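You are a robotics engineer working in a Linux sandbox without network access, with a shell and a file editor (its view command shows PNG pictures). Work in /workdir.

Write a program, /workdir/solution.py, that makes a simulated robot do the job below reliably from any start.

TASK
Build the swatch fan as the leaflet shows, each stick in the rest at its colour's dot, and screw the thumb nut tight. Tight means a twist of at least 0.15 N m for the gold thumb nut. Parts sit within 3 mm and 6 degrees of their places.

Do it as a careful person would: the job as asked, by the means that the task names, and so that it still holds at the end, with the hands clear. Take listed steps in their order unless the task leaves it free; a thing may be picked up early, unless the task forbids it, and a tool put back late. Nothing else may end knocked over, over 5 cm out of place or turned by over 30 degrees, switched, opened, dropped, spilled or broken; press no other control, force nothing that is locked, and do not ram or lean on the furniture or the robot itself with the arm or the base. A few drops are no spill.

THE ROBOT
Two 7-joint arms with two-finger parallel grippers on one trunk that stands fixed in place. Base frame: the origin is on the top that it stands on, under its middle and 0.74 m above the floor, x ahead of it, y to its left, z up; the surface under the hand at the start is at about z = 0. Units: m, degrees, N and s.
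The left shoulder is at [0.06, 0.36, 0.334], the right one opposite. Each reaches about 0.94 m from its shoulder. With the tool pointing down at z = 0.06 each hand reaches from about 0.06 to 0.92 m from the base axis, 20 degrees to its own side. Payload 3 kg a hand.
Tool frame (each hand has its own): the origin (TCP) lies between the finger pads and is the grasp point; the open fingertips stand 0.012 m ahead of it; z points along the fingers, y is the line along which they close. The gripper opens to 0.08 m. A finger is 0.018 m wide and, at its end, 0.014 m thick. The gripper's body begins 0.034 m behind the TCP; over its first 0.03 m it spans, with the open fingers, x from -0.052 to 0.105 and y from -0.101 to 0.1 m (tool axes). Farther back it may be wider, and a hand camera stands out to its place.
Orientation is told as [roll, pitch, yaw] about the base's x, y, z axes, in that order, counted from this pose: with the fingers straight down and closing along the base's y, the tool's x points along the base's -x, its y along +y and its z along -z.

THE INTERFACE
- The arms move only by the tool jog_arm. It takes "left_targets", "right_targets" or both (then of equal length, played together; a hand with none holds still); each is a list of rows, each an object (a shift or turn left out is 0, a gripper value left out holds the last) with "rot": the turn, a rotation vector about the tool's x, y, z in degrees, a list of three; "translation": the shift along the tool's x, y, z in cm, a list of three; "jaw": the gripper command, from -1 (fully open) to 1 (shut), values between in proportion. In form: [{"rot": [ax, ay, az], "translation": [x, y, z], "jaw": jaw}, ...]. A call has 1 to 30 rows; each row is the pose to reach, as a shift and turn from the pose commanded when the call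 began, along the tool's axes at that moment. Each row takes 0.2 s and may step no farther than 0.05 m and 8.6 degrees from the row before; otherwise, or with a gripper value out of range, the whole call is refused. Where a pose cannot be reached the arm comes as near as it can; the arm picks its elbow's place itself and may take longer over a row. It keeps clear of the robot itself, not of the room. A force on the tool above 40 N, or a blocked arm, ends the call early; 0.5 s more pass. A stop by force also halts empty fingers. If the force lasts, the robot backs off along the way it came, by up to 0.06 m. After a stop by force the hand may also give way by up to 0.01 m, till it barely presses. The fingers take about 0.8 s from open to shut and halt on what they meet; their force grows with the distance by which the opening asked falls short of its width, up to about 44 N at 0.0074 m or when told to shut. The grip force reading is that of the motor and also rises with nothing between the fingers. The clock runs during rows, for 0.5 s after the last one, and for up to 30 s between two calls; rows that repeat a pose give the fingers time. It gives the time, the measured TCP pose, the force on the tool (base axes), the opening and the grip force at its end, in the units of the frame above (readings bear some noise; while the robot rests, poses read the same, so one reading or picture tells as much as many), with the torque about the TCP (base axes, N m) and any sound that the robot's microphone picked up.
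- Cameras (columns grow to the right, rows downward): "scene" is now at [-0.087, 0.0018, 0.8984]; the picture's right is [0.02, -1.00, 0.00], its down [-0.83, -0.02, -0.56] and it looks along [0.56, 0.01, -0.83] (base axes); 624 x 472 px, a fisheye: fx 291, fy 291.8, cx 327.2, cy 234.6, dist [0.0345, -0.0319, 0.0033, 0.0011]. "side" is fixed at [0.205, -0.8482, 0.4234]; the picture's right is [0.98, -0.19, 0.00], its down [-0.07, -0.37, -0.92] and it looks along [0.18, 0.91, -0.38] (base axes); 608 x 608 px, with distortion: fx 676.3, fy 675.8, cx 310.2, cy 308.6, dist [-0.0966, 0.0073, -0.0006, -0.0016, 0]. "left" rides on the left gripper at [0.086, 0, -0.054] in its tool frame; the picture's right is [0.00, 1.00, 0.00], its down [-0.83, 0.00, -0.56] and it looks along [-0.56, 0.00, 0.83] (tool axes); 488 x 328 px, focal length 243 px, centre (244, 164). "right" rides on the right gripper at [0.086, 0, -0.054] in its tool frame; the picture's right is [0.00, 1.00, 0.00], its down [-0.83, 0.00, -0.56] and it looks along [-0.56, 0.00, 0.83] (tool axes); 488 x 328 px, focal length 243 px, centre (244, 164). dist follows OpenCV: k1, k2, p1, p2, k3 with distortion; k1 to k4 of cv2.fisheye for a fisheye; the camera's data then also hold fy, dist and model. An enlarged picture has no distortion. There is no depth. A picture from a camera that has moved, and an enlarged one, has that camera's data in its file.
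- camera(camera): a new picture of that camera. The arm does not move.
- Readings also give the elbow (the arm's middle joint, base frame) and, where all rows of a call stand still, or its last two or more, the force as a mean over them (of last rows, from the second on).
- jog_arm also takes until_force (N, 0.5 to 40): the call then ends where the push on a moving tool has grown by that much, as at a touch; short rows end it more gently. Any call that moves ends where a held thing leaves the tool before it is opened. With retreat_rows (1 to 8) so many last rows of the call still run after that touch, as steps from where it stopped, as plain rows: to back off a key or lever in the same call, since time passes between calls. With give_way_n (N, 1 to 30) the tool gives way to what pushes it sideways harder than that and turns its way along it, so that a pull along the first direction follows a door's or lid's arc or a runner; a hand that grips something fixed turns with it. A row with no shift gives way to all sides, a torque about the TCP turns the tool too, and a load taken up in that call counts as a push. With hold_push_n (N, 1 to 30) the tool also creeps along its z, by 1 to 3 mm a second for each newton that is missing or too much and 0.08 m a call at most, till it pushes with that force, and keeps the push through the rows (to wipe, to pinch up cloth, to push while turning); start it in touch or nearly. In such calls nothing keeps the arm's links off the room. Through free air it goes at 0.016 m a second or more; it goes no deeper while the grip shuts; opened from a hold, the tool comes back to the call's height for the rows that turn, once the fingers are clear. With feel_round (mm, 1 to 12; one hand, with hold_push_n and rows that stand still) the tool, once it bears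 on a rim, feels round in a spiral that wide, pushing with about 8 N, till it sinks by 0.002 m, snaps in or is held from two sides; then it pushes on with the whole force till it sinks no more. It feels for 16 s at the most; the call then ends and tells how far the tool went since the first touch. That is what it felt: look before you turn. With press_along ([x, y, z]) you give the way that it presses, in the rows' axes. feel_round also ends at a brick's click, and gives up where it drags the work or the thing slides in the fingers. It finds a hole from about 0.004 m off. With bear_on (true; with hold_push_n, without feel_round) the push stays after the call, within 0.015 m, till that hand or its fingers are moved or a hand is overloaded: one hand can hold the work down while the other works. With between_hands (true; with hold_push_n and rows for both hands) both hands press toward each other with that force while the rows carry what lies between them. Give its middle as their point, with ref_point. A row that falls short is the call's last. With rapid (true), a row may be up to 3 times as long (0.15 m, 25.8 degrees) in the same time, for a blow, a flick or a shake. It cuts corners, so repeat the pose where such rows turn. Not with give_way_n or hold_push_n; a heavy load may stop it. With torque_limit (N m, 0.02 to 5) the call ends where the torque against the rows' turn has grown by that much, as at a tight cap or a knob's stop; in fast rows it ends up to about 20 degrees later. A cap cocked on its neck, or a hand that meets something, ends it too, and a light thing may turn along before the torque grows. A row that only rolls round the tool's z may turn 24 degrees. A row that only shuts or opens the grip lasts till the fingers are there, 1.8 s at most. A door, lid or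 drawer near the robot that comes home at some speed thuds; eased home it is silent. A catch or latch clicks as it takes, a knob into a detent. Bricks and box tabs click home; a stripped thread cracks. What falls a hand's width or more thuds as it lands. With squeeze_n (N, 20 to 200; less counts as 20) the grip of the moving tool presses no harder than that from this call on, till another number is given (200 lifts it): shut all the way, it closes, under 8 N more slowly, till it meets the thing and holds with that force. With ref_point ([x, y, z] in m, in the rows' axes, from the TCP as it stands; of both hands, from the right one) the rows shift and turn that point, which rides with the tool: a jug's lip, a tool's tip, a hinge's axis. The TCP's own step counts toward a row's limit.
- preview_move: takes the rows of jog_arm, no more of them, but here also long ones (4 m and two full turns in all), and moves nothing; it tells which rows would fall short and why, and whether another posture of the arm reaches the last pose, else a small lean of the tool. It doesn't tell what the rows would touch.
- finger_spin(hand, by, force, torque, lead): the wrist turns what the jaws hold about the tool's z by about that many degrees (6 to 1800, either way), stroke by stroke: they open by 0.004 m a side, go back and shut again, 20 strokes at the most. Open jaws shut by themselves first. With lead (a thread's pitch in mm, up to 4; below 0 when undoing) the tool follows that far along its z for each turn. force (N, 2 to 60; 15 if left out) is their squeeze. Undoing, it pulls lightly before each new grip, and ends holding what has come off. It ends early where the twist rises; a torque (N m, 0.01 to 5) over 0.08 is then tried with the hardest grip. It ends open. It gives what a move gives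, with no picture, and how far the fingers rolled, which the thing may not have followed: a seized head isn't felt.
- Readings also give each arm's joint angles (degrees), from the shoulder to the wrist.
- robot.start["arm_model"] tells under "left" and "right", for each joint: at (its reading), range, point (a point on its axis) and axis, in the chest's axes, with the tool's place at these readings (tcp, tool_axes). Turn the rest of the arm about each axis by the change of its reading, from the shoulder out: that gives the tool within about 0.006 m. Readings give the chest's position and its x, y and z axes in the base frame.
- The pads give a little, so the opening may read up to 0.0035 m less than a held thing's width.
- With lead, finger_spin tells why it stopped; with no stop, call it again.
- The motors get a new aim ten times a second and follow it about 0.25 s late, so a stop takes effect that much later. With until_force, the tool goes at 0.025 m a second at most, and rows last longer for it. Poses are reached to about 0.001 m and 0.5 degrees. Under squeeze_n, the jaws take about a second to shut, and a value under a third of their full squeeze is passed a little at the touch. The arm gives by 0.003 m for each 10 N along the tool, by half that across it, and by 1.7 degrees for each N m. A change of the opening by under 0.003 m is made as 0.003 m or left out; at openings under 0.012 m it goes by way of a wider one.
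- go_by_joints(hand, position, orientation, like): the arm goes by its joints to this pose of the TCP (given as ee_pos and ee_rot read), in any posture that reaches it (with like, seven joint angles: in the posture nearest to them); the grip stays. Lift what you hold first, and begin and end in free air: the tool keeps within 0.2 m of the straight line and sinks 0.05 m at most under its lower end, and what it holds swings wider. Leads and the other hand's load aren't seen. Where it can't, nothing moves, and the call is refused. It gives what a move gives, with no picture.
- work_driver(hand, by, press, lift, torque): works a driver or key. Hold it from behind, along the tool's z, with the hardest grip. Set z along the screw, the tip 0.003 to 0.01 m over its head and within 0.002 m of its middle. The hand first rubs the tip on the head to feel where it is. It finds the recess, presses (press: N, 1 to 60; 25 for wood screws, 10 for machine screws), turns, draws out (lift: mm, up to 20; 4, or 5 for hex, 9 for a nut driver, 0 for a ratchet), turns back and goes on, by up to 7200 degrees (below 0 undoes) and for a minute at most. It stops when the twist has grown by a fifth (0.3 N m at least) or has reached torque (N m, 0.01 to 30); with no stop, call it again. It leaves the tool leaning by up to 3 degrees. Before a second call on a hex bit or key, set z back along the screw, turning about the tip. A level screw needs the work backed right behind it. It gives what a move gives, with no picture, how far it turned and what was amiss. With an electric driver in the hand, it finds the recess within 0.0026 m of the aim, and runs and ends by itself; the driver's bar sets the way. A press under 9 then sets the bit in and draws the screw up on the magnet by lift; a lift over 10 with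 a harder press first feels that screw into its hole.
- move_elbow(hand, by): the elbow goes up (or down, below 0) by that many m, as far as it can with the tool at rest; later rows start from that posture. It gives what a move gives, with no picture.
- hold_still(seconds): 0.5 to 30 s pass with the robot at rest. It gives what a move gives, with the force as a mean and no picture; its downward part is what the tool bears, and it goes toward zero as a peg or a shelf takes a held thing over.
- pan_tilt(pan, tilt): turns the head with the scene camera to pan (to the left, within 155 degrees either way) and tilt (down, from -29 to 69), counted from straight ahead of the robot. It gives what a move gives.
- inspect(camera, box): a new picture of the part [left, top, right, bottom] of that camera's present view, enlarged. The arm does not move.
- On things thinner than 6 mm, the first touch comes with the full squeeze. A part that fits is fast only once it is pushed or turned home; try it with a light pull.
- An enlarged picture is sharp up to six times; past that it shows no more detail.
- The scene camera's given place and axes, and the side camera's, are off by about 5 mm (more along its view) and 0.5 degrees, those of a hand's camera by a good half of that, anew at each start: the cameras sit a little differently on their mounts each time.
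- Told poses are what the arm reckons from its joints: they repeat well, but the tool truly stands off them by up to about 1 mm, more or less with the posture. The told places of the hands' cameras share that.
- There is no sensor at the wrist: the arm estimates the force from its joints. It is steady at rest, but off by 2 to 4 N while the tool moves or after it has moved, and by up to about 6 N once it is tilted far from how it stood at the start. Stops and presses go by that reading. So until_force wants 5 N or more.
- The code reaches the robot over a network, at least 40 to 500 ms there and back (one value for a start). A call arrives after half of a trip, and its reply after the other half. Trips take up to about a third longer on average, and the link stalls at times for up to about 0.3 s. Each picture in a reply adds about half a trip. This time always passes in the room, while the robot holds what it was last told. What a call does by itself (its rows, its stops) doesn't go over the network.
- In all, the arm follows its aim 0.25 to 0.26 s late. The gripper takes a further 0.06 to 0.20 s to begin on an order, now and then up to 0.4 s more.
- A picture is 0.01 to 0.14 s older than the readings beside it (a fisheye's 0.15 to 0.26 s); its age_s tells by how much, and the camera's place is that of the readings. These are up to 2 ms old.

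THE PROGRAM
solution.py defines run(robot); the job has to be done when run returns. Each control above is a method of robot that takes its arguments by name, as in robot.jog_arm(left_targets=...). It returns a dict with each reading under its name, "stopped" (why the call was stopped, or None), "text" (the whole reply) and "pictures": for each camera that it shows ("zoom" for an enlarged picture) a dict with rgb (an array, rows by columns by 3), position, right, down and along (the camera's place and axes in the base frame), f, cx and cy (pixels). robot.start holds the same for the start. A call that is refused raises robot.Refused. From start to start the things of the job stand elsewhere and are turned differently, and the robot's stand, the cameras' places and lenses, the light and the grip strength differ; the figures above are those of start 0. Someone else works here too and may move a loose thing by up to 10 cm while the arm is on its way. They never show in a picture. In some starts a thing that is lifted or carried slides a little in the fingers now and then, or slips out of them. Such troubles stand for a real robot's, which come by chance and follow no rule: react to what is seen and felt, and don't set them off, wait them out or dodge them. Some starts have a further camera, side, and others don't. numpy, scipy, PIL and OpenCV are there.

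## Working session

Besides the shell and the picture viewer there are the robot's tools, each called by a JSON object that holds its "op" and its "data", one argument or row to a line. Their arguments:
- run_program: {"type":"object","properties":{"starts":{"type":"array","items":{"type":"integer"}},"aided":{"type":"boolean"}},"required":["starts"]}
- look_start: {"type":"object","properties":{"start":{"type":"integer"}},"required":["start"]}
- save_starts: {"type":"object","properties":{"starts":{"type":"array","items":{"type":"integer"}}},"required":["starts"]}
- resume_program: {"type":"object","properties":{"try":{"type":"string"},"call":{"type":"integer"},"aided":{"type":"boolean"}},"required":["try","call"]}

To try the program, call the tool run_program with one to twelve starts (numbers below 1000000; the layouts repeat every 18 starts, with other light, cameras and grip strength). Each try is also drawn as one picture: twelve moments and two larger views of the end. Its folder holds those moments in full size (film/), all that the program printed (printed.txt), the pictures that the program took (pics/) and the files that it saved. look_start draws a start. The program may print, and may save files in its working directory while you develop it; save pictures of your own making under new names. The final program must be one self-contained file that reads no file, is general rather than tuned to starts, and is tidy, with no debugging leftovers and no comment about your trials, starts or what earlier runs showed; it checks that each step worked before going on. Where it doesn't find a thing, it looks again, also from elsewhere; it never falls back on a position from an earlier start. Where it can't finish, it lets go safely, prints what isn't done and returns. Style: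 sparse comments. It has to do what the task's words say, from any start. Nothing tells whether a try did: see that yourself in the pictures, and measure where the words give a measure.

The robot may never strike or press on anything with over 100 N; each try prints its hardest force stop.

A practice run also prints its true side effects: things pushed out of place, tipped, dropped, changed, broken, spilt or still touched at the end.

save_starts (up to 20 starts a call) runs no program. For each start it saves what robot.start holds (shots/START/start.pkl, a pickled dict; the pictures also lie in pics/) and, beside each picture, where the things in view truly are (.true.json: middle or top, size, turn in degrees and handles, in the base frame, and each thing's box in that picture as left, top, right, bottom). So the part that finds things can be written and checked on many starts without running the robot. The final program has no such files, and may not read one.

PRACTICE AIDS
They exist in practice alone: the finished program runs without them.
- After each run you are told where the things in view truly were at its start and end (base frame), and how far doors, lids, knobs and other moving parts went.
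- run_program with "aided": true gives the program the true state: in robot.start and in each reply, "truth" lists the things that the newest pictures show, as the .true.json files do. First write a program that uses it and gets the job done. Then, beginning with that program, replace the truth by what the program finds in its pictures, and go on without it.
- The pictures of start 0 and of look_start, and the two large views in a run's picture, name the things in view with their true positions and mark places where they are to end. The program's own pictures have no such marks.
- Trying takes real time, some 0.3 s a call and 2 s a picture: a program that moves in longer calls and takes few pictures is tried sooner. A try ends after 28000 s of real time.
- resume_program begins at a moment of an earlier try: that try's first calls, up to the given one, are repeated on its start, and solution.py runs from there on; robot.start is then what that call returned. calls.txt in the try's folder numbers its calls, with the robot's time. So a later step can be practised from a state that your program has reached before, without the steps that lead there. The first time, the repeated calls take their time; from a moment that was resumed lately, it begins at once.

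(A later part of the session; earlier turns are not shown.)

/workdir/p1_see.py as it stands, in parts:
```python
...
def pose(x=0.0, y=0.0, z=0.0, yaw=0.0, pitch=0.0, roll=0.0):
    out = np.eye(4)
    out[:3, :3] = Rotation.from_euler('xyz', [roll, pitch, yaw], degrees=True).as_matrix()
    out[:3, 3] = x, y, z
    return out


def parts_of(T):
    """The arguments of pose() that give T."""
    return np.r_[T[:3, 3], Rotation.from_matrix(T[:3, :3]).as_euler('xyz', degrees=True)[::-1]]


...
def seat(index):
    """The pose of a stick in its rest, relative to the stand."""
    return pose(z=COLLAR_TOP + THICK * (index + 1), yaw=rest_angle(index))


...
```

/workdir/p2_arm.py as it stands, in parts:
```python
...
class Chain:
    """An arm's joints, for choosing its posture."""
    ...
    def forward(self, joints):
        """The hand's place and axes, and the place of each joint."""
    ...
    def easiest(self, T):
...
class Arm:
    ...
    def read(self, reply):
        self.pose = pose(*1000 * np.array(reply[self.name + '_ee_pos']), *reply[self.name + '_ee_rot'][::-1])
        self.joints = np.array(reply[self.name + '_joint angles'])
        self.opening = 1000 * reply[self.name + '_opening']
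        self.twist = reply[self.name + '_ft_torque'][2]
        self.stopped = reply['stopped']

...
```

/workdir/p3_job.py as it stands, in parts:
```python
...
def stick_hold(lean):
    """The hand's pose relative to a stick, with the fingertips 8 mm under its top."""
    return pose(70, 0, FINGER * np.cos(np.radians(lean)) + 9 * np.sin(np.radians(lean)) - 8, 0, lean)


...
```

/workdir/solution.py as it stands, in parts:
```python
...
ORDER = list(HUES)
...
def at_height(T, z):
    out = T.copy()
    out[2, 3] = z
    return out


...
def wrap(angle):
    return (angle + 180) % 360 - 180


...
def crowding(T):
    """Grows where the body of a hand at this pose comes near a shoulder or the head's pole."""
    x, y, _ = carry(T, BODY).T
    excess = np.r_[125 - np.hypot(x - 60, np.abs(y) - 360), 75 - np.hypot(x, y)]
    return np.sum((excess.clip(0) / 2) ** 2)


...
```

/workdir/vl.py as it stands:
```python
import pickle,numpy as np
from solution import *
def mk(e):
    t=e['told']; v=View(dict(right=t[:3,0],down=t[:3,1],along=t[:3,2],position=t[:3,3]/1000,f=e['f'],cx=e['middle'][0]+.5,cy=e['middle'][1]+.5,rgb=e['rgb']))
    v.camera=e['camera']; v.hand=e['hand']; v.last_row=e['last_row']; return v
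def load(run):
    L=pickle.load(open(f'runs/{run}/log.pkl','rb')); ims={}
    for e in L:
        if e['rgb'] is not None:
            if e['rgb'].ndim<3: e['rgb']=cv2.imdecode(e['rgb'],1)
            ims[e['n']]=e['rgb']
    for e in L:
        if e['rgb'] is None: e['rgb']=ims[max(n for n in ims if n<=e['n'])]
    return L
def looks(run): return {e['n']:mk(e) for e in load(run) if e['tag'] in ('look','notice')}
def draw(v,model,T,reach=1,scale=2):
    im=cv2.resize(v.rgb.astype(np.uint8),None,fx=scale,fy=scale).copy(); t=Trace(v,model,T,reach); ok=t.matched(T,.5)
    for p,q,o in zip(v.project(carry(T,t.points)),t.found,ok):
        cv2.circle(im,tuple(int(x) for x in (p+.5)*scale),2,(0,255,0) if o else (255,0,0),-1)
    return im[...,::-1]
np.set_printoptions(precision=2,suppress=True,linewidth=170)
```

```bash
cd /workdir
cut -c1-330 runs/018_start14/printed.txt
```

```text
   notice 7 {'yellow': [194, 182, -9], 'purple': [201, 225, -9], 'stand': [225, -38, -8]}
   notice 8 {'yellow': [194, 182, -9], 'purple': [201, 225, -9], 'stand': [225, -38, -8], 'green': [211, 308, -9], 'red': [205, 266, -9]}
   notice 9 {'yellow': [194, 182, -9], 'purple': [201, 225, -9], 'stand': [225, -38, -8], 'green': [211, 308, -9], 'red': [205, 266, -9], 'orange': [192, -258, 6], 'teal': [199, -343, 6], 'blue': [196, -300, 6], 'nut': [256, -379, 0]}
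   notice 10 {'yellow': [194, 182, -9], 'purple': [201, 225, -9], 'stand': [225, -38, -8], 'green': [211, 308, -9], 'red': [205, 266, -9], 'orange': [192, -258, 6], 'teal': [199, -343, 6], 'blue': [196, -300, 6], 'nut': [256, -379, 0]}
CHOOSE purple right 0 {'l0': 2.1, 'l12': 3.0, 'l22': 5.1, 'r0': 0.0, 'r12': 2.1, 'r22': 3.8}
   stand 15 [220.   -40.3    0.84  -7.74]
   stand 17 [220.49 -38.9    1.04  -7.82]
   stand 19 [219.73 -40.63   0.71  -7.63]
   stand 21 [220.49 -41.28   0.52  -7.7 ]
   calib [-0.84 -0.64  1.04 -0.1   0.11 -0.2 ] [220.85 -40.36   0.    -7.61] 0.18099157854501255
   stick 25 [189.88 217.92  21.83  -8.14   1.84]
   stick 27 [189.64 217.81  20.89  -8.02   0.9 ]
   stick 29 [189.57 217.75  20.06  -8.     0.36]
   pinch 31 10.0 43.1
   held 32 [70.21  0.44  4.92 -0.25 -0.41] eye [-31.17 257.72  60.03]
   held 36 [70.22  0.34  4.92 -0.29 -0.52] eye [  0.17   0.39 110.13]
   stand 36 [221.42 -39.83  -0.35  -7.69]
   held 38 [70.24  0.35  4.89 -0.29 -0.57] eye [-14.41   6.46  63.92]
   stand 38 [221.38 -39.88  -0.32  -7.75]
   tip 39 [ 0.1 -0.4  0. ] 0.79
   held 41 [70.27  0.34  4.87 -0.3  -0.58] eye [ 0.02  0.15 63.65]
   held 43 [70.28  0.34  4.87 -0.32 -0.62] eye [-0.08  0.05 55.  ]
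   held 45 [70.33  0.35  4.82 -0.3  -0.61] eye [ 0.21  0.37 27.59]
   in_seat 45 True [ 0.42 -0.05  0.59  0.42 -0.12  0.57]
   in_seat 49 True [0.15 0.01 1.7  0.14 0.04 0.09]
CHOOSE blue left 12 {'l0': 22.5, 'l12': 2.3, 'l22': 4.6, 'r0': 26.1, 'r12': 5.1, 'r22': 4.8}
   stand 57 [222.31 -40.62  -0.57  -7.72]
   stand 59 [222.49 -40.76  -0.17  -7.8 ]
   stand 61 [222.63 -40.15  -0.54  -7.7 ]
   stand 65 [221.7  -40.34  -0.65  -7.72]
   calib [-0.73 -0.05 -0.73  0.34 -0.03 -0.01] [221.9  -40.48   0.    -8.09] 0.152386760291806
   stick 70 [ 183.58 -296.69   21.45    4.47    2.05]
   stick 72 [ 183.05 -296.52   20.91    4.35    1.12]
   stick 74 [ 183.22 -296.69   20.21    4.33    0.51]
   pinch 76 10.0 42.9
   held 77 [70.38  0.78  7.59  0.07 11.6 ] eye [ -38.82 -255.75   59.34]
   held 82 [70.38  0.76  7.57  0.11 11.48] eye [  0.11  -0.23 107.54]
   stand 82 [221.91 -40.85  -0.5   -8.14]
   held 84 [70.4   0.77  7.55  0.14 11.59] eye [-11.1   12.19  64.03]
   stand 84 [221.69 -40.31  -0.21  -8.16]
   tip 85 [-0.2  0.1  0. ] 0.77
   held 87 [70.39  0.78  7.57  0.16 11.54] eye [-0.19  0.27 64.37]
   held 89 [70.39  0.78  7.57  0.15 11.49] eye [-0.18 -0.04 55.03]
   held 91 [70.49  0.79  7.49  0.16 11.72] eye [ 0.09  0.02 30.43]
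   in_seat 91 True [ 0.08 -0.05  0.43  0.08 -0.09  0.8 ]
   in_seat 95 True [-0.04  0.41  0.93 -0.05  0.43 -0.69]
CHOOSE teal left 12 {'l0': 95.6, 'l12': 4.0, 'l22': 4.1, 'r0': 99.3, 'r12': 7.6, 'r22': 5.4}
   stick 101 [ 186.81 -338.59   21.29    4.49    1.67]
   stick 103 [ 186.83 -338.38   20.67    4.39    0.95]
   stick 105 [ 186.47 -338.5    20.09    4.36    0.35]
   pinch 107 10.0 43.0
   held 108 [70.92  0.79  7.23  0.26 11.56] eye [ -35.07 -298.56   59.26]
   held 113 [70.95  0.79  7.19  0.19 11.51] eye [  0.16   0.72 107.9 ]
   stand 113 [221.99 -40.42  -0.34  -8.14]
   held 115 [70.97  0.78  7.18  0.2  11.63] eye [-5.15 15.41 64.16]
   stand 115 [221.61 -40.68  -0.3   -8.11]
   tip 116 [-0.3  0.4  0. ] 0.79
   held 118 [70.95  0.78  7.19  0.18 11.54] eye [ 0.16  0.45 63.85]
   held 120 [70.95  0.76  7.18  0.12 11.47] eye [-0.04  0.41 55.15]
   held 122 [71.02  0.8   7.15  0.14 11.69] eye [ 0.12 -0.1  33.11]
   in_seat 122 True [ 0.09 -0.13  0.11  0.08 -0.22  0.58]
   in_seat 126 True [-0.3  -0.43  1.3  -0.32 -0.09 -0.68]
CHOOSE green right 0 {'l0': 3.3, 'l12': 4.2, 'l22': 4.0, 'r0': 0.0, 'r12': 2.2, 'r22': 4.0}
   stick 138 [202.43 301.15  21.92  -8.12   1.77]
   stick 140 [202.07 300.95  20.49  -8.04   0.67]
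   stick 142 [201.9  300.8   20.16  -8.01   0.25]
   pinch 144 10.0 42.8
   held 145 [70.25  0.44  4.32 -0.05 -0.2 ] eye [-19.62 341.05  59.93]
   held 150 [70.25  0.4   4.34 -0.17 -0.37] eye [  0.49   0.12 110.72]
   stand 150 [220.65 -40.42  -0.    -7.62]
   held 152 [70.31  0.38  4.3  -0.22 -0.2 ] eye [ 2.11 15.99 63.28]
   stand 152 [220.63 -40.5   -0.24  -7.71]
   tip 153 [-0.2 -0.1  0. ] 0.5
   held 155 [70.22  0.38  4.36 -0.28 -0.26] eye [ 0.42  0.75 63.19]
   held 157 [70.24  0.38  4.34 -0.29 -0.31] eye [ 0.27 -0.16 55.06]
   held 159 [70.6   0.37  4.12 -0.42 -0.56] eye [-0.34  0.19 36.35]
   in_seat 159 True [-0.36  0.14  0.35 -0.36  0.26 -0.02]
   in_seat 163 True [-0.45  0.07  2.46 -0.48  0.04 -0.1 ]
CHOOSE yellow right 0 {'l0': 1.0, 'l12': 2.2, 'l22': 3.9, 'r0': 0.0, 'r12': 2.5, 'r22': 4.6}
   stick 168 [184.07 176.15  21.99  -8.11   2.04]
   stick 170 [183.69 176.31  21.04  -8.01   0.89]
   stick 172 [183.53 176.04  20.2   -7.99   0.42]
   pinch 174 10.0 43.0
   held 175 [70.28  0.4   5.14 -0.23 -0.42] eye [-37.07 216.42  59.83]
   held 179 [70.18  0.32  5.18 -0.34 -0.3 ] eye [  0.07   0.   109.99]
   stand 179 [220.09 -40.29   0.24  -7.55]
   held 181 [70.3   0.39  5.12 -0.25 -0.38] eye [ 8.42 13.74 63.68]
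   stand 181 [220.32 -40.69  -0.01  -7.64]
   tip 182 [-0.   0.2  0. ] 0.64
   held 184 [70.31  0.35  5.09 -0.32 -0.41] eye [ 0.03  0.21 63.93]
   held 186 [70.3   0.35  5.11 -0.33 -0.46] eye [ 0.24  0.38 54.88]
   held 188 [70.38  0.35  5.03 -0.42 -0.64] eye [ 0.4   0.06 39.47]
   in_seat 188 True [0.31 0.26 0.47 0.31 0.3  0.2 ]
   in_seat 192 True [ 0.53  0.22  1.08  0.51  0.02 -0.63]
CHOOSE orange left 0 {'l0': 0.0, 'l12': 2.0, 'l22': 3.8, 'r0': 3.3, 'r12': 4.8, 'r22': 6.0}
   stick 202 [ 180.16 -254.86   20.73    4.38    0.99]
   stick 204 [ 180.01 -254.63   20.03    4.38    0.56]
   stick 206 [ 179.78 -254.53   19.68    4.36    0.16]
   pinch 208 10.0 43.0
   held 209 [70.91  0.75  4.77  0.16  0.1 ] eye [ -40.7  -214.37   59.65]
   held 212 [70.77  0.78  4.84  0.16  0.23] eye [  1.06   0.68 110.18]
   stand 212 [221.82 -40.06  -0.15  -7.99]
   held 214 [70.83  0.81  4.78  0.2   0.31] eye [14.66  9.24 63.6 ]
   stand 214 [222.11 -40.19  -0.53  -8.05]
   tip 215 [0.1 0.9 0. ] 0.76
   held 217 [70.85  0.79  4.77  0.16  0.21] eye [ 1.6   0.53 63.44]
   held 219 [70.84  0.81  4.77  0.2   0.35] eye [15.07  9.34 63.77]
   stand 219 [222.19 -39.91  -0.61  -8.05]
   tip 220 [0.1 0.9 0. ] 0.74
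   held 222 [70.85  0.8   4.76  0.16  0.23] eye [ 1.13  0.87 63.63]
   held 224 [70.83  0.82  4.77  0.2   0.36] eye [15.16  8.95 63.36]
   stand 224 [222.3  -40.28  -0.59  -8.05]
   tip 225 [0.2 0.9 0. ] 0.73
   held 227 [70.83  0.8   4.79  0.16  0.23] eye [ 1.23  0.83 63.79]
   held 229 [70.84  0.82  4.76  0.2   0.35] eye [14.26  8.73 63.57]
   stand 229 [222.04 -40.23  -0.57  -8.03]
   tip 230 [0.2 0.9 0. ] 0.74
   held 232 [70.84  0.79  4.78  0.15  0.22] eye [ 0.78  0.38 64.32]
   held 234 [70.85  0.79  4.76  0.09  0.16] eye [ 0.61 -0.14 54.91]
   held 236 [70.79  0.82  4.75  0.02  0.14] eye [ 0.48 -0.16 42.05]
   in_seat 236 True [0.39 0.32 0.05 0.39 0.61 0.13]
   in_seat 240 True [ 0.06 -0.02  0.26  0.05  0.98 -0.55]
CHOOSE red right 0 {'l0': 3.0, 'l12': 3.5, 'l22': 3.7, 'r0': 0.6, 'r12': 3.2, 'r22': 7.8}
   stick 251 [196.06 259.45  21.38  -8.1    1.55]
   stick 253 [195.95 259.19  20.85  -8.03   0.72]
   stick 255 [195.77 259.3   20.13  -8.02   0.4 ]
   pinch 257 10.0 42.9
   held 258 [71.25  0.42  5.18 -0.19 -0.36] eye [-26.52 298.38  59.21]
   held 263 [71.23  0.36  5.19 -0.28 -0.37] eye [  0.61  -0.25 109.14]
   stand 263 [220.48 -39.91   0.72  -7.52]
   held 265 [71.26  0.41  5.14 -0.25 -0.28] eye [16.88  2.4  63.59]
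   stand 265 [220.38 -39.66   0.58  -7.41]
   tip 266 [-0.  -0.1  0. ] 0.72
red stick: the right hand did not get to its goal
CHOOSE red left 0 {'l0': 3.1, 'l12': 4.1, 'l22': 3.9, 'r0': 0.6, 'r12': 3.2, 'r22': 7.7}
  # 285 go_by_joints left 463.8 [0.2936, 0.1621, 0.1841] [6.3, -3.3, -17.0] [-86.3, 46.4, 120.2, 167.3, -57.8, 58.0, 67.1] F [-0.4, -3.2, -0.3] 0.02 0.0 stopped (left hand): the arm was blocked (forearm on something outside); the commanded pose is now the measured one
red stick: the left arm did not get to its goal
CHOOSE red right 12 {'l0': 3.1, 'l12': 4.1, 'l22': 3.9, 'r0': 0.6, 'r12': 3.2, 'r22': 7.7}
   stick 298 [195.67 259.61  22.77  -7.77   2.32]
   stick 300 [195.53 259.38  21.2   -7.82   1.29]
   stick 302 [195.4  259.39  20.57  -7.76   0.79]
   pinch 304 9.6 42.5
   held 305 [70.17  0.41  7.18 -0.28 11.24] eye [-24.5  298.43  59.79]
  # 310 go_by_joints REFUSED it found no way there; nothing moved
red stick: the right arm did not get to its goal
CHOOSE red left 22 {'l0': 3.2, 'l12': 3.9, 'l22': 3.8, 'r0': 0.6, 'r12': 3.2, 'r22': 7.7}
   stick 328 [197.75 259.14  21.42  -8.58   1.8 ]
   stick 330 [197.55 259.48  20.68  -8.48   1.05]
   stick 332 [197.35 259.45  19.99  -8.48   0.41]
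   pinch 334 10.0 43.0
   held 335 [70.71  0.92  8.17  0.12 21.89] eye [-23.41 298.8   59.5 ]
   held 340 [70.74  0.74  8.12  0.03 21.92] eye [  1.28  -0.18 106.99]
   stand 340 [222.32 -40.47  -0.18  -8.26]
   held 342 [70.76  0.79  8.16  0.11 22.11] eye [17.47  1.71 63.76]
   stand 342 [222.59 -40.3   -0.32  -8.18]
   tip 343 [0.2 0.6 0. ] 0.72
   held 345 [70.75  0.76  8.12  0.06 21.98] eye [ 1.61 -0.37 64.25]
   held 347 [70.75  0.77  8.14  0.12 21.98] eye [17.71  2.35 64.23]
   stand 347 [222.39 -40.17  -0.33  -8.17]
   tip 348 [0.2 0.7 0. ] 0.72
   held 350 [70.74  0.8   8.12  0.11 21.97] eye [ 1.54 -0.19 63.97]
   held 352 [70.76  0.79  8.14  0.15 22.09] eye [17.03  1.93 64.  ]
   stand 352 [222.26 -40.29  -0.41  -8.18]
   tip 353 [0.2 0.7 0. ] 0.7
   held 355 [70.73  0.81  8.15  0.13 21.95] eye [ 1.49 -0.3  64.26]
   held 357 [70.76  0.78  8.13  0.17 22.02] eye [17.86  1.56 64.19]
   stand 357 [222.51 -40.57  -0.32  -8.13]
   tip 358 [0.3 0.7 0. ] 0.72
   held 360 [70.76  0.79  8.11  0.12 21.98] eye [ 1.78 -0.08 63.86]
red stick: the eye did not go over the post
CHOOSE red left 12 {'l0': 3.2, 'l12': 3.9, 'l22': 3.8, 'r0': 0.6, 'r12': 3.2, 'r22': 7.8}
  # 372 go_by_joints REFUSED it found no way there; nothing moved
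  # 373 jog_arm left 613.6 [0.2653, 0.2391, 0.1145] [0.4, 14.5, -6.7]  F [-1.1, -1.0, 1.0] 0.0208 0.0 stopped in row 2 (left hand): the arm was blocked (forearm on something outside); the commanded pose is now the measured one
red stick: the left arm did not get to its goal
CHOOSE red right 0 {'l0': 3.2, 'l12': 3.9, 'l22': 3.8, 'r0': 0.6, 'r12': 3.2, 'r22': 7.8}
   stick 383 [195.64 259.57  22.77  -7.74   2.07]
   stick 385 [195.52 259.33  20.79  -7.68   0.94]
   stick 387 [195.5  259.23  20.36  -7.67   0.34]
   pinch 389 10.0 43.0
   held 390 [70.7   0.43  5.1  -0.12 -0.11] eye [-27.76 298.71  59.39]
   held 395 [70.67  0.36  5.09 -0.26 -0.07] eye [ -0.55  -0.48 109.63]
   stand 395 [220.3  -39.67   0.52  -7.53]
   held 397 [70.69  0.43  5.1  -0.22  0.05] eye [16.    1.83 63.8 ]
   stand 397 [220.48 -39.24   0.69  -7.4 ]
   tip 398 [-0.1 -0.4  0. ] 0.72
red stick: the right hand did not get to its goal
CHOOSE red left 0 {'l0': 3.1, 'l12': 4.1, 'l22': 3.8, 'r0': 0.6, 'r12': 3.2, 'r22': 7.7}
  # 417 go_by_joints left 703.2 [0.2767, 0.1355, 0.1838] [-2.6, 5.2, -8.9] [-79.7, 49.9, 112.5, 165.1, -50.7, 55.9, 71.1] F [-1.4, -2.1, -1.7] 0.0208 0.0 stopped (left hand): the arm was blocked (forearm on something outside); the commanded pose is now the measured one
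red stick: the left arm did not get to its goal
CHOOSE red right 12 {'l0': 3.1, 'l12': 4.1, 'l22': 3.8, 'r0': 0.6, 'r12': 3.2, 'r22': 7.7}
  # 419 go_by_joints left 709.8 [0.2775, 0.134, 0.1856] [-2.4, 5.0, -9.1] [-81.2, 47.4, 114.7, 165.2, -48.1, 54.1, 69.4] F [-1.5, -1.9, -0.5] 0.0208 0.2 stopped (left hand): the arm was blocked; the commanded pose is now the measured one
red stick: the left arm did not get to its goal
Not done: the red stick is not in place, nor what comes after it.
  # 420 go_by_joints left 712.3 [0.2841, 0.12, 0.205] [-2.2, 3.9, -9.4] [-78.4, 48.7, 116.3, 162.3, -47.3, 57.3, 70.8] F [0.1, -2.4, -0.5] 0.0208 0.1 stopped (left hand): the arm was blocked (forearm on something outside); the commanded pose is now the measured one
END t 712.3 calls 420
```

View /workdir/runs/018_start14/film.png

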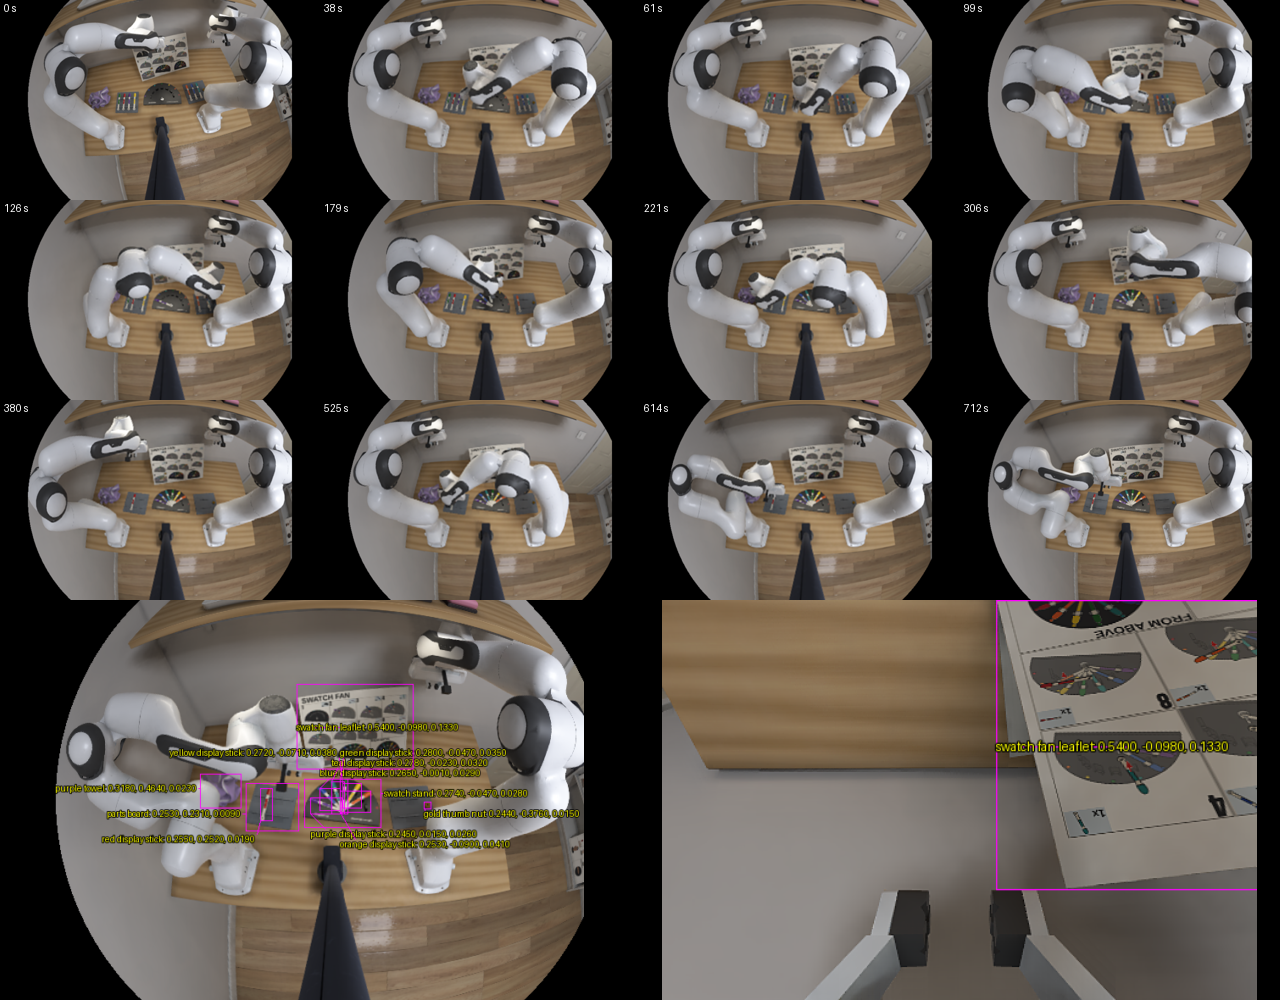

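```bash
cd /workdir && sed -n '259,272p;278,290p' runs/018_start14/calls.txt | cut -c1-250; ls runs/018_start14; python3 - <<'E'
from vl import *
import pickle
st=pickle.load(open('shots/14/start.pkl','rb'))
L,R=Chain(st,'left',1),Chain(st,'right',-1)
def show(C,T):
    c,q=C.easiest(T); pl=C.forward(q)[2]
    print(round(c,1),q.round(),'elbow',pl[3].round(),'wrist',pl[4].round())
stand=pose(220.4,-39.7,0,-7.5); red=pose(196,259.4,20,-8)
for lean in (0,12,22):
  for C in (L,R):
    show(C,red@stick_hold(lean)); show(C,stand@seat(6)@stick_hold(lean))
q=np.array([-86.3, 46.4, 120.2, 167.3, -57.8, 58.0, 67.1]); print(np.round(L.forward(q)[2]))
v=looks('018_start14')
for n in (263,265,266): print(n,parts_of(v[n].hand))
E
```

```text
259 401.9 s jog_arm
260 405.1 s go_by_joints
261 408.4 s go_by_joints
262 411.4 s go_by_joints
263 411.7 s camera
264 414.2 s jog_arm
265 414.5 s camera
266 414.9 s inspect
267 416.7 s jog_arm
268 420.4 s jog_arm
269 423.5 s go_by_joints
270 426.8 s go_by_joints
271 430.0 s go_by_joints
272 432.4 s jog_arm
278 447.2 s go_by_joints
279 449.0 s go_by_joints
280 451.3 s go_by_joints
281 453.1 s go_by_joints
282 455.0 s go_by_joints
283 456.2 s go_by_joints
284 457.4 s go_by_joints
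285 463.8 s go_by_joints
286 467.1 s jog_arm
287 468.4 s go_by_joints
288 469.6 s go_by_joints
289 473.9 s go_by_joints
290 475.2 s go_by_joints
calls.txt
film
film.png
log.pkl
pics
printed.txt
solution.py
3.2 [ -13.   16.   18.  166. -105.    5.  102.] elbow [225. 371. 616.] wrist [296. 332. 231.]
0.0 [ 70.  24.  -0. 136.   0.  20. -13.] elbow [129. 169. 590.] wrist [199. -26. 256.]
0.0 [ 72.  43.  -0. 104.   0.  33.  79.] elbow [147. -98. 508.] wrist [237. 166. 231.]
0.6 [  30.    8.   15.  169.  -37.    4. -195.] elbow [ 157. -279.  635.] wrist [ 218. -196.  256.]
1.8 [ 80.  14. -37. 170.  59.  18. -24.] elbow [132. 233. 626.] wrist [225. 219. 245.]
0.0 [ 73.  26.  -2. 128.  -3.  38.  -9.] elbow [126. 157. 581.] wrist [210. -69. 271.]
0.0 [ 61.  45.   9. 101.   8.  38.  69.] elbow [ 185. -110.  502.] wrist [266. 167. 235.]
1.2 [  49.   14.  -14.  169.  -60.  -16. -182.] elbow [ 176. -257.  621.] wrist [ 243. -237.  235.]
0.1 [ 26.   9.   2. 169.  18.  24.   2.] elbow [178. 299. 632.] wrist [262. 254. 251.]
0.0 [ 71.  30.  -0. 120.  -5.  52.  -7.] elbow [133. 143. 567.] wrist [ 218. -107.  276.]
0.1 [53. 47. 15. 98. 14. 43. 62.] elbow [ 212. -118.  492.] wrist [293. 167. 234.]
4.0 [ 70.   8.  -8. 162. 119.  16.  26.] elbow [ 114. -247.  636.] wrist [ 191. -119.  273.]
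[[ 60. 360. 334.]
 [ 60. 360. 334.]
 [ 75. 588. 552.]
 [144. 555. 582.]
 [266. 231. 396.]
 [266. 231. 396.]
 [285. 154. 283.]]
263 [ 232.14 -110.18  114.63  -83.1    -0.62   -0.27]
265 [ 247.18 -108.08   68.78  -82.65   -0.32    0.07]
266 [ 247.17 -108.08   68.77  -82.66   -0.31    0.06]
```

```bash
cd /workdir && grep -v "^   held \|in_seat\|^stroke\|^   True" runs/018_start0/printed.txt | cut -c1-250 | head -90
```

```text
   notice 7 {'yellow': [302, 184, -14], 'purple': [311, 226, -14], 'stand': [253, -39, -3]}
   notice 8 {'yellow': [302, 184, -14], 'purple': [311, 226, -14], 'stand': [253, -39, -3], 'red': [321, 267, -14], 'green': [331, 308, -14]}
   notice 9 {'yellow': [302, 184, -14], 'purple': [311, 226, -14], 'stand': [253, -39, -3], 'red': [321, 267, -14], 'green': [331, 308, -14], 'orange': [255, -245, -3], 'teal': [250, -330, -3], 'blue': [252, -287, -3], 'nut': [301, -373, 0]}
   notice 10 {'yellow': [302, 184, -14], 'purple': [311, 226, -14], 'stand': [253, -39, -3], 'red': [321, 267, -14], 'green': [331, 308, -14], 'orange': [255, -245, -3], 'teal': [250, -330, -3], 'blue': [252, -287, -3], 'nut': [301, -373, 0]}
CHOOSE purple right 0 {'l0': 0.4, 'l12': 2.4, 'l22': 4.9, 'r0': 0.0, 'r12': 2.0, 'r22': 3.8}
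   stand 14 [249.5  -42.41  -1.72  -2.29]
   stand 16 [241.96 -42.9   -0.76  -2.36]
   stand 18 [249.49 -42.75  -1.88  -2.2 ]
   stand 20 [251.29 -35.58  -1.67  -2.29]
   calib [ 4.46 -1.01 -2.65 -0.02  0.28  0.01] [245.12 -37.73   0.    -2.23] 0.19001611011616928
   stick 24 [292.85 225.03  20.83 -13.     1.08]
   stick 26 [292.5  224.93  21.31 -12.92   1.57]
   stick 28 [292.52 224.94  20.22 -12.88   0.52]
   stick 30 [292.18 224.91  19.63 -12.85   0.08]
   pinch 32 9.9 44.2
   stand 37 [244.83 -37.37  -0.16  -2.26]
   stand 39 [244.64 -37.62  -0.29  -2.3 ]
   tip 40 [-0.5 -0.3  0. ] 0.76
CHOOSE blue left 0 {'l0': 0.0, 'l12': 2.3, 'l22': 4.8, 'r0': 1.2, 'r12': 2.1, 'r22': 3.7}
   stand 59 [249.76 -41.76  -0.65  -1.81]
   stand 61 [244.53 -42.68  -0.45  -1.88]
   stand 63 [249.63 -41.27  -0.74  -1.76]
   stand 67 [249.89 -36.08  -0.67  -1.85]
   calib [ 0.64 -2.75 -3.22  0.31  0.12  0.11] [245.92 -38.15   0.    -2.12] 0.1288114255995094
   stick 71 [ 241.18 -282.29   20.88   -2.23    1.22]
   stick 73 [ 240.98 -281.84   19.47   -2.27    0.22]
   stick 75 [ 240.81 -281.78   19.2    -2.27    0.1 ]
   pinch 77 9.9 44.2
   stand 83 [245.34 -37.92  -0.24  -2.11]
   stand 85 [245.42 -38.12  -0.44  -2.08]
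   tip 86 [-0.4  0.   0. ] 0.92
CHOOSE teal left 0 {'l0': 0.0, 'l12': 2.3, 'l22': 5.7, 'r0': 1.6, 'r12': 2.4, 'r22': 3.7}
   stick 102 [ 239.6  -324.19   20.38   -2.24    1.31]
   stick 104 [ 239.51 -323.75   19.41   -2.25    0.23]
   stick 106 [ 239.37 -323.98   19.08   -2.21   -0.07]
   pinch 108 9.9 43.8
   stand 114 [245.48 -37.95  -0.42  -2.07]
   stand 116 [245.3  -38.05  -0.72  -2.04]
   tip 117 [-0.5  0.2  0. ] 0.92
CHOOSE green left 0 {'l0': 0.0, 'l12': 2.1, 'l22': 3.8, 'r0': 0.0, 'r12': 2.2, 'r22': 4.1}
   stick 132 [311.58 306.7   21.26 -12.75   1.41]
   stick 134 [311.34 306.46  20.59 -12.76   0.85]
   stick 136 [311.25 306.33  20.24 -12.71   0.35]
   stick 138 [311.27 306.51  19.67 -12.7   -0.02]
   pinch 140 9.9 44.0
   stand 145 [245.71 -37.64  -0.69  -2.14]
   stand 147 [245.8  -38.09  -0.39  -2.14]
   tip 148 [-0.7  0.4  0. ] 0.69
CHOOSE yellow left 0 {'l0': 0.0, 'l12': 2.0, 'l22': 3.7, 'r0': 0.0, 'r12': 2.3, 'r22': 4.3}
   stick 162 [284.06 183.55  20.97 -12.71   1.24]
   stick 164 [283.96 183.62  20.84 -12.76   1.03]
   stick 166 [283.7  183.66  20.   -12.73   0.45]
   stick 168 [283.4  183.44  19.59 -12.68  -0.03]
   pinch 170 9.9 43.7
   stand 174 [245.38 -37.78  -0.16  -1.96]
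   stand 176 [245.33 -38.15  -0.55  -2.02]
   tip 177 [-0.2  0.6  0. ] 0.65
CHOOSE orange left 0 {'l0': 0.0, 'l12': 2.0, 'l22': 3.7, 'r0': 0.7, 'r12': 2.6, 'r22': 5.2}
   stick 192 [ 242.76 -240.16   20.37   -2.23    0.91]
   stick 194 [ 242.62 -240.01   19.52   -2.26    0.37]
   stick 196 [ 242.23 -240.17   19.24   -2.26   -0.01]
   pinch 198 9.9 44.2
   stand 203 [245.49 -38.11  -0.01  -1.9 ]
   stand 205 [245.82 -37.78  -0.62  -1.97]
   tip 206 [-0.1  0.9  0. ] 0.72
CHOOSE red left 0 {'l0': 0.0, 'l12': 2.0, 'l22': 3.7, 'r0': 0.4, 'r12': 3.2, 'r22': 5.0}
   stick 221 [302.43 265.5   20.6  -12.72   1.05]
   stick 223 [302.25 265.75  21.2  -12.79   1.31]
   stick 225 [301.99 265.51  20.18 -12.71   0.54]
   stick 227 [301.95 265.66  19.53 -12.71  -0.  ]
   pinch 229 9.9 43.6
   stand 234 [245.58 -37.8   -0.16  -1.96]
red stick: the stand is not where it was
   notice 249 {'yellow': [245, -38, -27], 'purple': [244, -38, 73], 'red': [302, 266, -13], 'green': [245, -38, -2], 'orange': [245, -38, -52], 'teal': [245, -38, 23], 'blue': [245, -38, 48], 'nut': [301, -373, 0], 'stand': [253, -38, -3]}
   notice 250 {'yellow': [245, -38, -27], 'purple': [244, -38, 73], 'red': [302, 266, -13], 'green': [245, -38, -2], 'orange': [245, -38, -52], 'teal': [245, -38, 23], 'blue': [245, -38, 48], 'nut': [301, -373, 0], 'stand': [253, -38, -3]}
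   notice 251 {'yellow': [245, -38, -27], 'purple': [244, -38, 73], 'red': [302, 266, -13], 'green': [245, -38, -2], 'orange': [245, -38, -52], 'teal': [245, -38, 23], 'blue': [245, -38, 48], 'nut': [301, -373, 0], 'stand': [253, -38, -3]}
   notice 252 {'yellow': [245, -38, -27], 'purple': [244, -38, 73], 'red': [302, 266, -13], 'green': [245, -38, -2], 'orange': [245, -38, -52], 'teal': [245, -38, 23], 'blue': [245, -38, 48], 'nut': [301, -373, 0], 'stand': [253, -38, -3]}
CHOOSE red right 0 {'l0': 0.0, 'l12': 2.0, 'l22': 3.7, 'r0': 0.4, 'r12': 3.2, 'r22': 5.1}
   stick 259 [301.91 265.99  21.9  -12.72   1.56]
   stick 261 [301.84 266.23  20.53 -12.6    0.63]
   stick 263 [301.76 266.07  19.89 -12.61   0.06]
   pinch 265 9.9 43.7
   stand 272 [244.53 -36.93   0.22  -2.07]
   stand 274 [244.67 -36.94  -0.2   -2.07]
   tip 275 [0.1 0.5 0. ] 0.73
   strokes left 2.0 [244.77 -36.44  59.   -19.22] [ 65.  16.   0. 148.  -0.  15.  46.] 200
   strokes right 2.0 [ 244.77  -36.44   59.   -145.7 ] [  60.   10.   -0.  160.   -0.   10. -154.] 200
CHOOSE nut left 180 {'l0': 3.5, 'l45': 9.5, 'l90': 8.8, 'l135': 8.5, 'l180': 3.5, 'l225': 8.5, 'l270': 8.5, 'l315': 8.5, 'r0': 5.1, 'r45': 9.5, 'r90': 9.5, 'r135': 9.5, 'r180': 5.1, 'r225': 9.5, 'r270': 10.1, 'r315': 10.1}
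   nut 300 [ 291.99 -368.51   19.62] in hand [ 10.7   -5.64 -95.22]
   nut 302 [ 292.79 -368.51   20.83] in hand [  1.07  -1.11 -24.88]
```

```bash
cd /workdir && grep -v "^   held [0-9]\|in_seat\|^stroke\|^   True\|^   st[ia]" runs/018_start6/printed.txt | cut -c1-250 | head -70; cat > errs.py <<'E'
import sys,re,glob,numpy as np
# eye-post error at the 'above' look and after insertion
for f in sys.argv[1:]:
    L=open(f'runs/{f}/printed.txt').read().split('\n'); out=[]; who=''
    for i,l in enumerate(L):
        if l.startswith('CHOOSE'): who=' '.join(l.split()[1:4])
        if l.startswith('   tip') and L[i+1].startswith('   held ') and 'eye' in L[i+1]:
            e=np.array(L[i+1].split('eye [')[1].strip(']').split(),float); out.append(f'{who}:{np.hypot(*e[:2]):.1f}')
    print(f,out)
E
python3 errs.py 018_start0 018_start6 018_start14
```

```text
   notice 7 {'yellow': [192, 201, -5], 'orange': [226, -204, -3], 'stand': [135, -2, -4]}
   notice 8 {'yellow': [192, 201, -5], 'orange': [226, -204, -3], 'stand': [135, -2, -4], 'red': [200, 286, -6], 'green': [202, 326, -5], 'purple': [198, 245, -6]}
   notice 9 {'yellow': [192, 201, -5], 'orange': [226, -204, -3], 'stand': [135, -2, -4], 'red': [200, 286, -6], 'green': [202, 326, -5], 'purple': [198, 245, -6], 'teal': [220, -288, -3], 'blue': [223, -246, -3], 'nut': [268, -331, 0]}
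   notice 10 {'yellow': [192, 201, -5], 'orange': [226, -204, -3], 'stand': [135, -2, -4], 'red': [200, 286, -6], 'green': [202, 326, -5], 'purple': [198, 245, -6], 'teal': [220, -288, -3], 'blue': [223, -246, -3], 'nut': [268, -331, 0]}
CHOOSE purple right 0 {'l0': 3.2, 'l12': 4.0, 'l22': 8.3, 'r0': 0.0, 'r12': 2.0, 'r22': 3.8}
   calib [-1.55  2.25  0.29  0.17  0.29  0.07] [132.9    1.39   0.    -3.97] 0.18451136867499485
   pinch 32 10.4 21.8
   tip 40 [-0.1 -0.4  0. ] 0.73
CHOOSE blue left 0 {'l0': 0.0, 'l12': 2.6, 'l22': 6.1, 'r0': 1.8, 'r12': 2.6, 'r22': 3.8}
   calib [ 1.01  1.46 -1.14  0.26  0.02 -0.27] [132.86   2.71   0.    -4.31] 0.17707810619704425
   pinch 76 10.4 22.1
   tip 85 [-0.7  0.   0. ] 0.78
CHOOSE teal left 0 {'l0': 0.0, 'l12': 2.4, 'l22': 4.6, 'r0': 2.6, 'r12': 3.5, 'r22': 3.9}
   pinch 107 10.4 22.3
   tip 116 [-0.5  0.3  0. ] 0.8
CHOOSE green right 12 {'l0': 51.4, 'l12': 5.3, 'l22': 5.2, 'r0': 47.8, 'r12': 2.3, 'r22': 4.2}
   pinch 143 10.4 21.9
   tip 152 [-0.6 -0.   0. ] 0.78
   tip 157 [-0.4 -0.2  0. ] 0.76
  # 162 jog_arm right 225.9 [0.2029, -0.0024, 0.0422] [0.1, 11.7, -4.3]  F [-0.1, -0.3, 0.3] 0.0104 22.3 stopped in row 14 (right hand): the force on the tool changed by as much as was asked; the commanded pose now lies on the row's line, as far alon
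CHOOSE yellow right 0 {'l0': 1.6, 'l12': 2.5, 'l22': 3.9, 'r0': 0.0, 'r12': 2.6, 'r22': 5.0}
   pinch 178 10.4 21.9
   tip 186 [-0.4  0.4  0. ] 0.7
   tip 191 [-0.3  0.4  0. ] 0.68
CHOOSE orange left 0 {'l0': 0.0, 'l12': 2.0, 'l22': 3.8, 'r0': 1.1, 'r12': 3.6, 'r22': 5.4}
   pinch 217 10.4 22.0
   tip 225 [-0.1  0.5  0. ] 0.76
CHOOSE red right 0 {'l0': 3.4, 'l12': 4.4, 'l22': 4.1, 'r0': 0.4, 'r12': 3.5, 'r22': 9.1}
   pinch 252 10.4 21.8
red stick: the right hand did not get to its goal
  # 263 go_by_joints REFUSED it found no way there; nothing moved
CHOOSE red right 12 {'l0': 6.9, 'l12': 4.9, 'l22': 4.6, 'r0': 3.8, 'r12': 3.5, 'r22': 9.0}
   pinch 277 10.4 21.4
  # 283 go_by_joints REFUSED it found no way there; nothing moved
red stick: the right arm did not get to its goal
CHOOSE red left 22 {'l0': 7.7, 'l12': 4.9, 'l22': 4.6, 'r0': 4.6, 'r12': 3.5, 'r22': 9.0}
   pinch 308 10.4 22.4
   tip 316 [0.1 0.4 0. ] 0.7
   strokes left 3.6 [ 133.14    3.89   59.   -122.36] [ 78.   9.   0. 161.   0.   9. -44.] 110
   strokes right 4.0 [ 133.14    3.89   59.   -126.86] [  78.   10.    1.  160.   -1.   10. -154.] 100
CHOOSE nut left 180 {'l0': 65.9, 'l45': 8.8, 'l90': 39.8, 'l135': 8.6, 'l180': 3.6, 'l225': 8.6, 'l270': 39.8, 'l315': 8.6, 'r0': 70.1, 'r45': 12.8, 'r90': 44.0, 'r135': 14.4, 'r180': 7.8, 'r225': 12.8, 'r270': 44.0, 'r315': 12.8}
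  # 330 go_by_joints REFUSED it found no way there; nothing moved
   nut 333 [ 264.47 -325.19   19.64] in hand [  4.06  -3.95 -95.39]
   nut 335 [ 265.33 -325.36   21.12] in hand [ -1.41   0.9  -24.35]
   nut 337 [ 265.35 -325.32   21.17] in hand [-0.65  1.11 -0.57]
   pinch 339 24.5 21.8
   held nut 340 [-1.03  0.19 -0.31] [ 132.24 -328.03   61.64]
   strokes left 3.6 [ 133.14    3.89   59.   -122.36] [ 78.   9.   0. 161.   0.   9. -44.] 110
   held nut 347 [-1.67  0.22  0.11] [ -7.67 -10.4   82.44]
   tip 348 [0.1 0.6 0. ] 0.59
  # 350 jog_arm left 510.8 [0.1328, 0.0037, 0.0646] [0.0, 0.1, -122.3]  F [1.5, 1.3, -0.6] 0.0245 22.2 stopped in row 20 (left hand): the force on the tool changed by as much as was asked; the commanded pose now lies on the row's line, as far along a
   held nut 351 [-0.86  0.22 -0.44] [-0.83  0.23 64.3 ]
   strokes left 3.6 [ 133.46    4.64   59.   -122.29] [ 78.   9.   0. 162.   0.   9. -44.] 110
  # 394 jog_arm left 595.9 [0.1333, 0.0042, 0.0631] [-0.1, 0.0, 158.8]  F [1.2, -0.2, 1.3] 0.0238 21.2 stopped in row 11 (left hand): the torque grew by the amount asked; the commanded pose is now the measured one
   False 78.9121986043674 0.0
  # 472 jog_arm left 733.1 [0.1332, 0.0046, 0.06] [0.0, 0.2, -124.7]  F [0.0, 1.9, 0.1] 0.0241 21.5 stopped in row 2 (left hand): the torque grew by the amount asked; the commanded pose is now the measured one
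   False 2.412198604367404 0.02
twists 0.04 0.27 [0.3, 0.26, 0.13, 0.09, 0.16, 0.3, 0.27, 0.16, 0.2, 0.01, 0.13, 0.23, 0.42, 0.27, 0.32, -0.01, 0.21, -0.01, 0.25, 0.45]
The fan is built and the nut is tight.
END t 766.9 calls 498
018_start0 ['purple right 0:0.6', 'blue left 0:0.4', 'teal left 0:0.6', 'green left 0:0.4', 'yellow left 0:0.3', 'orange left 0:0.9', 'red right 0:0.4']
018_start6 ['purple right 0:1.3', 'blue left 0:0.8', 'teal left 0:0.4', 'green right 12:1.5', 'green right 12:1.3', 'yellow right 0:1.7', 'yellow right 0:0.7', 'orange left 0:0.5', 'red left 22:0.6']
018_start14 ['purple right 0:0.2', 'blue left 12:0.3', 'teal left 12:0.5', 'green right 0:0.9', 'yellow right 0:0.2', 'orange left 0:1.7', 'orange left 0:1.4', 'orange left 0:1.5', 'orange left 0:0.9', 'red left 22:1.7', 'red left 22:1.6', 'red left 22:1.5', 'red left 22:1.8']
```

```bash
cd /workdir && cat > lay.py <<'E'
import json,glob,pickle,numpy as np
from solution import *
np.set_printoptions(precision=2,suppress=True,linewidth=200)
def layout(s):
    f=sorted(glob.glob(f'shots/{s}/pics/*.true.json')); out={}
    for g in f:
        T=json.load(open(g)); T=T if isinstance(T,list) else T.get('things',T)
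        for t in T:
            n=t['name']; c=np.array(t['centre'])*1000
            if n=='swatch stand': out['stand']=pose(c[0],c[1],0,t['yaw']+90)@pose(-52.7)
            elif 'stick' in n: out[n.split()[0]]=pose(c[0],c[1],20,t['yaw']+90)@pose(-59.5)
            elif 'nut' in n: out['nut']=pose(c[0],c[1],22)
            elif 'leaflet' in n: out['leaflet']=pose(c[0],c[1],0,t['yaw']+90)
    return out
def chains(s):
    st=pickle.load(open(f'shots/{s}/start.pkl','rb')); return Chain(st,'left',1),Chain(st,'right',-1)
E
cat > an11.py <<'E'
from lay import *
def natural(C,T):
    x,y=T[:2,3]-C.points[0,:2]; b=np.degrees(np.arctan2(y,x))
    w=wrap(C.side*(parts_of(T)[3]-b)+45)-45
    def m(q):
        p,a,pl=C.forward(q); return np.r_[(p-T[:3,3])/2,200*cv2.Rodrigues(a@T[:3,:3].T)[0].ravel(),q[2]/20]
    r=least_squares(m,[-C.side*b,0,0,125,0,60,w]); return r.x,r.cost
for s in range(18):
    Lo=layout(s); Cs=chains(s)
    for i,c in enumerate(ORDER):
        res=[]
        for C,n in zip(Cs,'LR'):
            for lean in (0,12,22):
                Ts=[Lo[c]@stick_hold(lean),Lo['stand']@seat(i)@stick_hold(lean)]; Ts+= [at_height(T,115) for T in Ts]
                Q=[natural(C,T) for T in Ts]; q=np.array([x[0] for x in Q]); cost=max(x[1] for x in Q)
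                cr=sum(crowding(T) for T in Ts)
                wr=min(np.linalg.norm(C.forward(x)[2][4][:2]-[60,-360*C.side]) for x in q)
                ok=cost<.5 and q[:,3].max()<169 and q[:,3].min()>45 and q[:,6].min()>-190 and q[:,6].max()<100 and cr<1 and wr>185 and q[:,5].min()>-20
                res.append((ok,f"{n}{lean}[q4 {q[:,3].min():.0f}-{q[:,3].max():.0f} q7 {q[:,6].min():.0f}..{q[:,6].max():.0f} cr {cr:.0f} wr {wr:.0f} c{cost:.0f}]"))
        good=[r[1].split('[')[0] for r in res if r[0]]
        if not good: print(s,c,'NONE',' '.join(r[1] for r in res))
        elif not any(g in('L0','R0') for g in good): print(s,c,good)
E
time python3 an11.py
```

```text
0 blue ['L12', 'L22', 'R22']
0 red ['L12', 'L22']
1 blue ['R12', 'R22']
1 teal ['R22']
3 blue ['L12', 'L22']
3 red ['L12', 'L22', 'R12', 'R22']
4 blue ['L12', 'L22', 'R22']
4 red ['L22', 'R12', 'R22']
5 green ['L12', 'L22']
5 red ['L12', 'L22']
6 blue ['L12', 'L22', 'R22']
6 green ['R22']
6 red NONE L0[q4 148-189 q7 -1..16 cr 8 wr 385 c0] L12[q4 140-181 q7 -10..10 cr 0 wr 344 c0] L22[q4 133-174 q7 -0..7 cr 0 wr 309 c0] R0[q4 96-173 q7 -208..77 cr 8 wr 240 c0] R12[q4 93-176 q7 -245..65 cr 0 wr 254 c0] R22[q4 88-182 q7 -231..57 cr 0 wr 273 c5]
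7 purple ['L22']
7 green ['L22']
7 red NONE L0[q4 172-179 q7 -202..-5 cr 0 wr 613 c0] L12[q4 169-178 q7 -238..-0 cr 0 wr 590 c0] L22[q4 162-180 q7 -197..-1 cr 0 wr 672 c0] R0[q4 38-120 q7 -52..69 cr 0 wr 245 c0] R12[q4 27-114 q7 -41..65 cr 0 wr 278 c16] R22[q4 27-107 q7 -36..64 cr 0 wr 269 c77]
8 red ['L22', 'R12', 'R22']
9 teal NONE L0[q4 92-168 q7 -194..69 cr 0 wr 249 c0] L12[q4 86-172 q7 -221..58 cr 0 wr 265 c0] L22[q4 81-176 q7 -189..52 cr 0 wr 286 c0] R0[q4 147-186 q7 -30..19 cr 0 wr 404 c0] R12[q4 140-178 q7 -21..12 cr 0 wr 367 c0] R22[q4 133-171 q7 -17..9 cr 0 wr 331 c0]
10 green ['R12', 'R22']
10 orange ['L12', 'L22', 'R22']
11 blue ['L12', 'L22', 'R22']
11 red ['L22']
12 blue ['L12', 'L22', 'R22']
12 red ['L12', 'L22', 'R12', 'R22']
13 blue ['L12', 'L22', 'R22']
13 red ['L22', 'R12', 'R22']
14 blue ['L22']
14 teal ['L22']
14 green ['R12', 'R22']
14 red NONE L0[q4 136-186 q7 -13..20 cr 0 wr 362 c0] L12[q4 128-178 q7 -10..13 cr 0 wr 327 c0] L22[q4 120-172 q7 -8..9 cr 0 wr 298 c0] R0[q4 104-173 q7 -221..79 cr 0 wr 263 c0] R12[q4 101-175 q7 -321..66 cr 0 wr 273 c13] R22[q4 97-171 q7 -314..57 cr 0 wr 290 c13]
15 blue ['L12', 'L22']
15 green ['R22']
15 red NONE L0[q4 144-190 q7 -9..22 cr 4 wr 403 c0] L12[q4 136-182 q7 -13..14 cr 0 wr 370 c0] L22[q4 129-175 q7 -6..10 cr 0 wr 341 c0] R0[q4 90-166 q7 -223..67 cr 4 wr 229 c0] R12[q4 84-168 q7 -260..57 cr 0 wr 244 c0] R22[q4 77-165 q7 -368..51 cr 0 wr 265 c12]
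16 green ['L12', 'L22']
17 green ['L12', 'L22', 'R12', 'R22']
17 yellow ['L12', 'L22']
real	0m34.300s
user	0m34.342s
sys	0m0.080s
```

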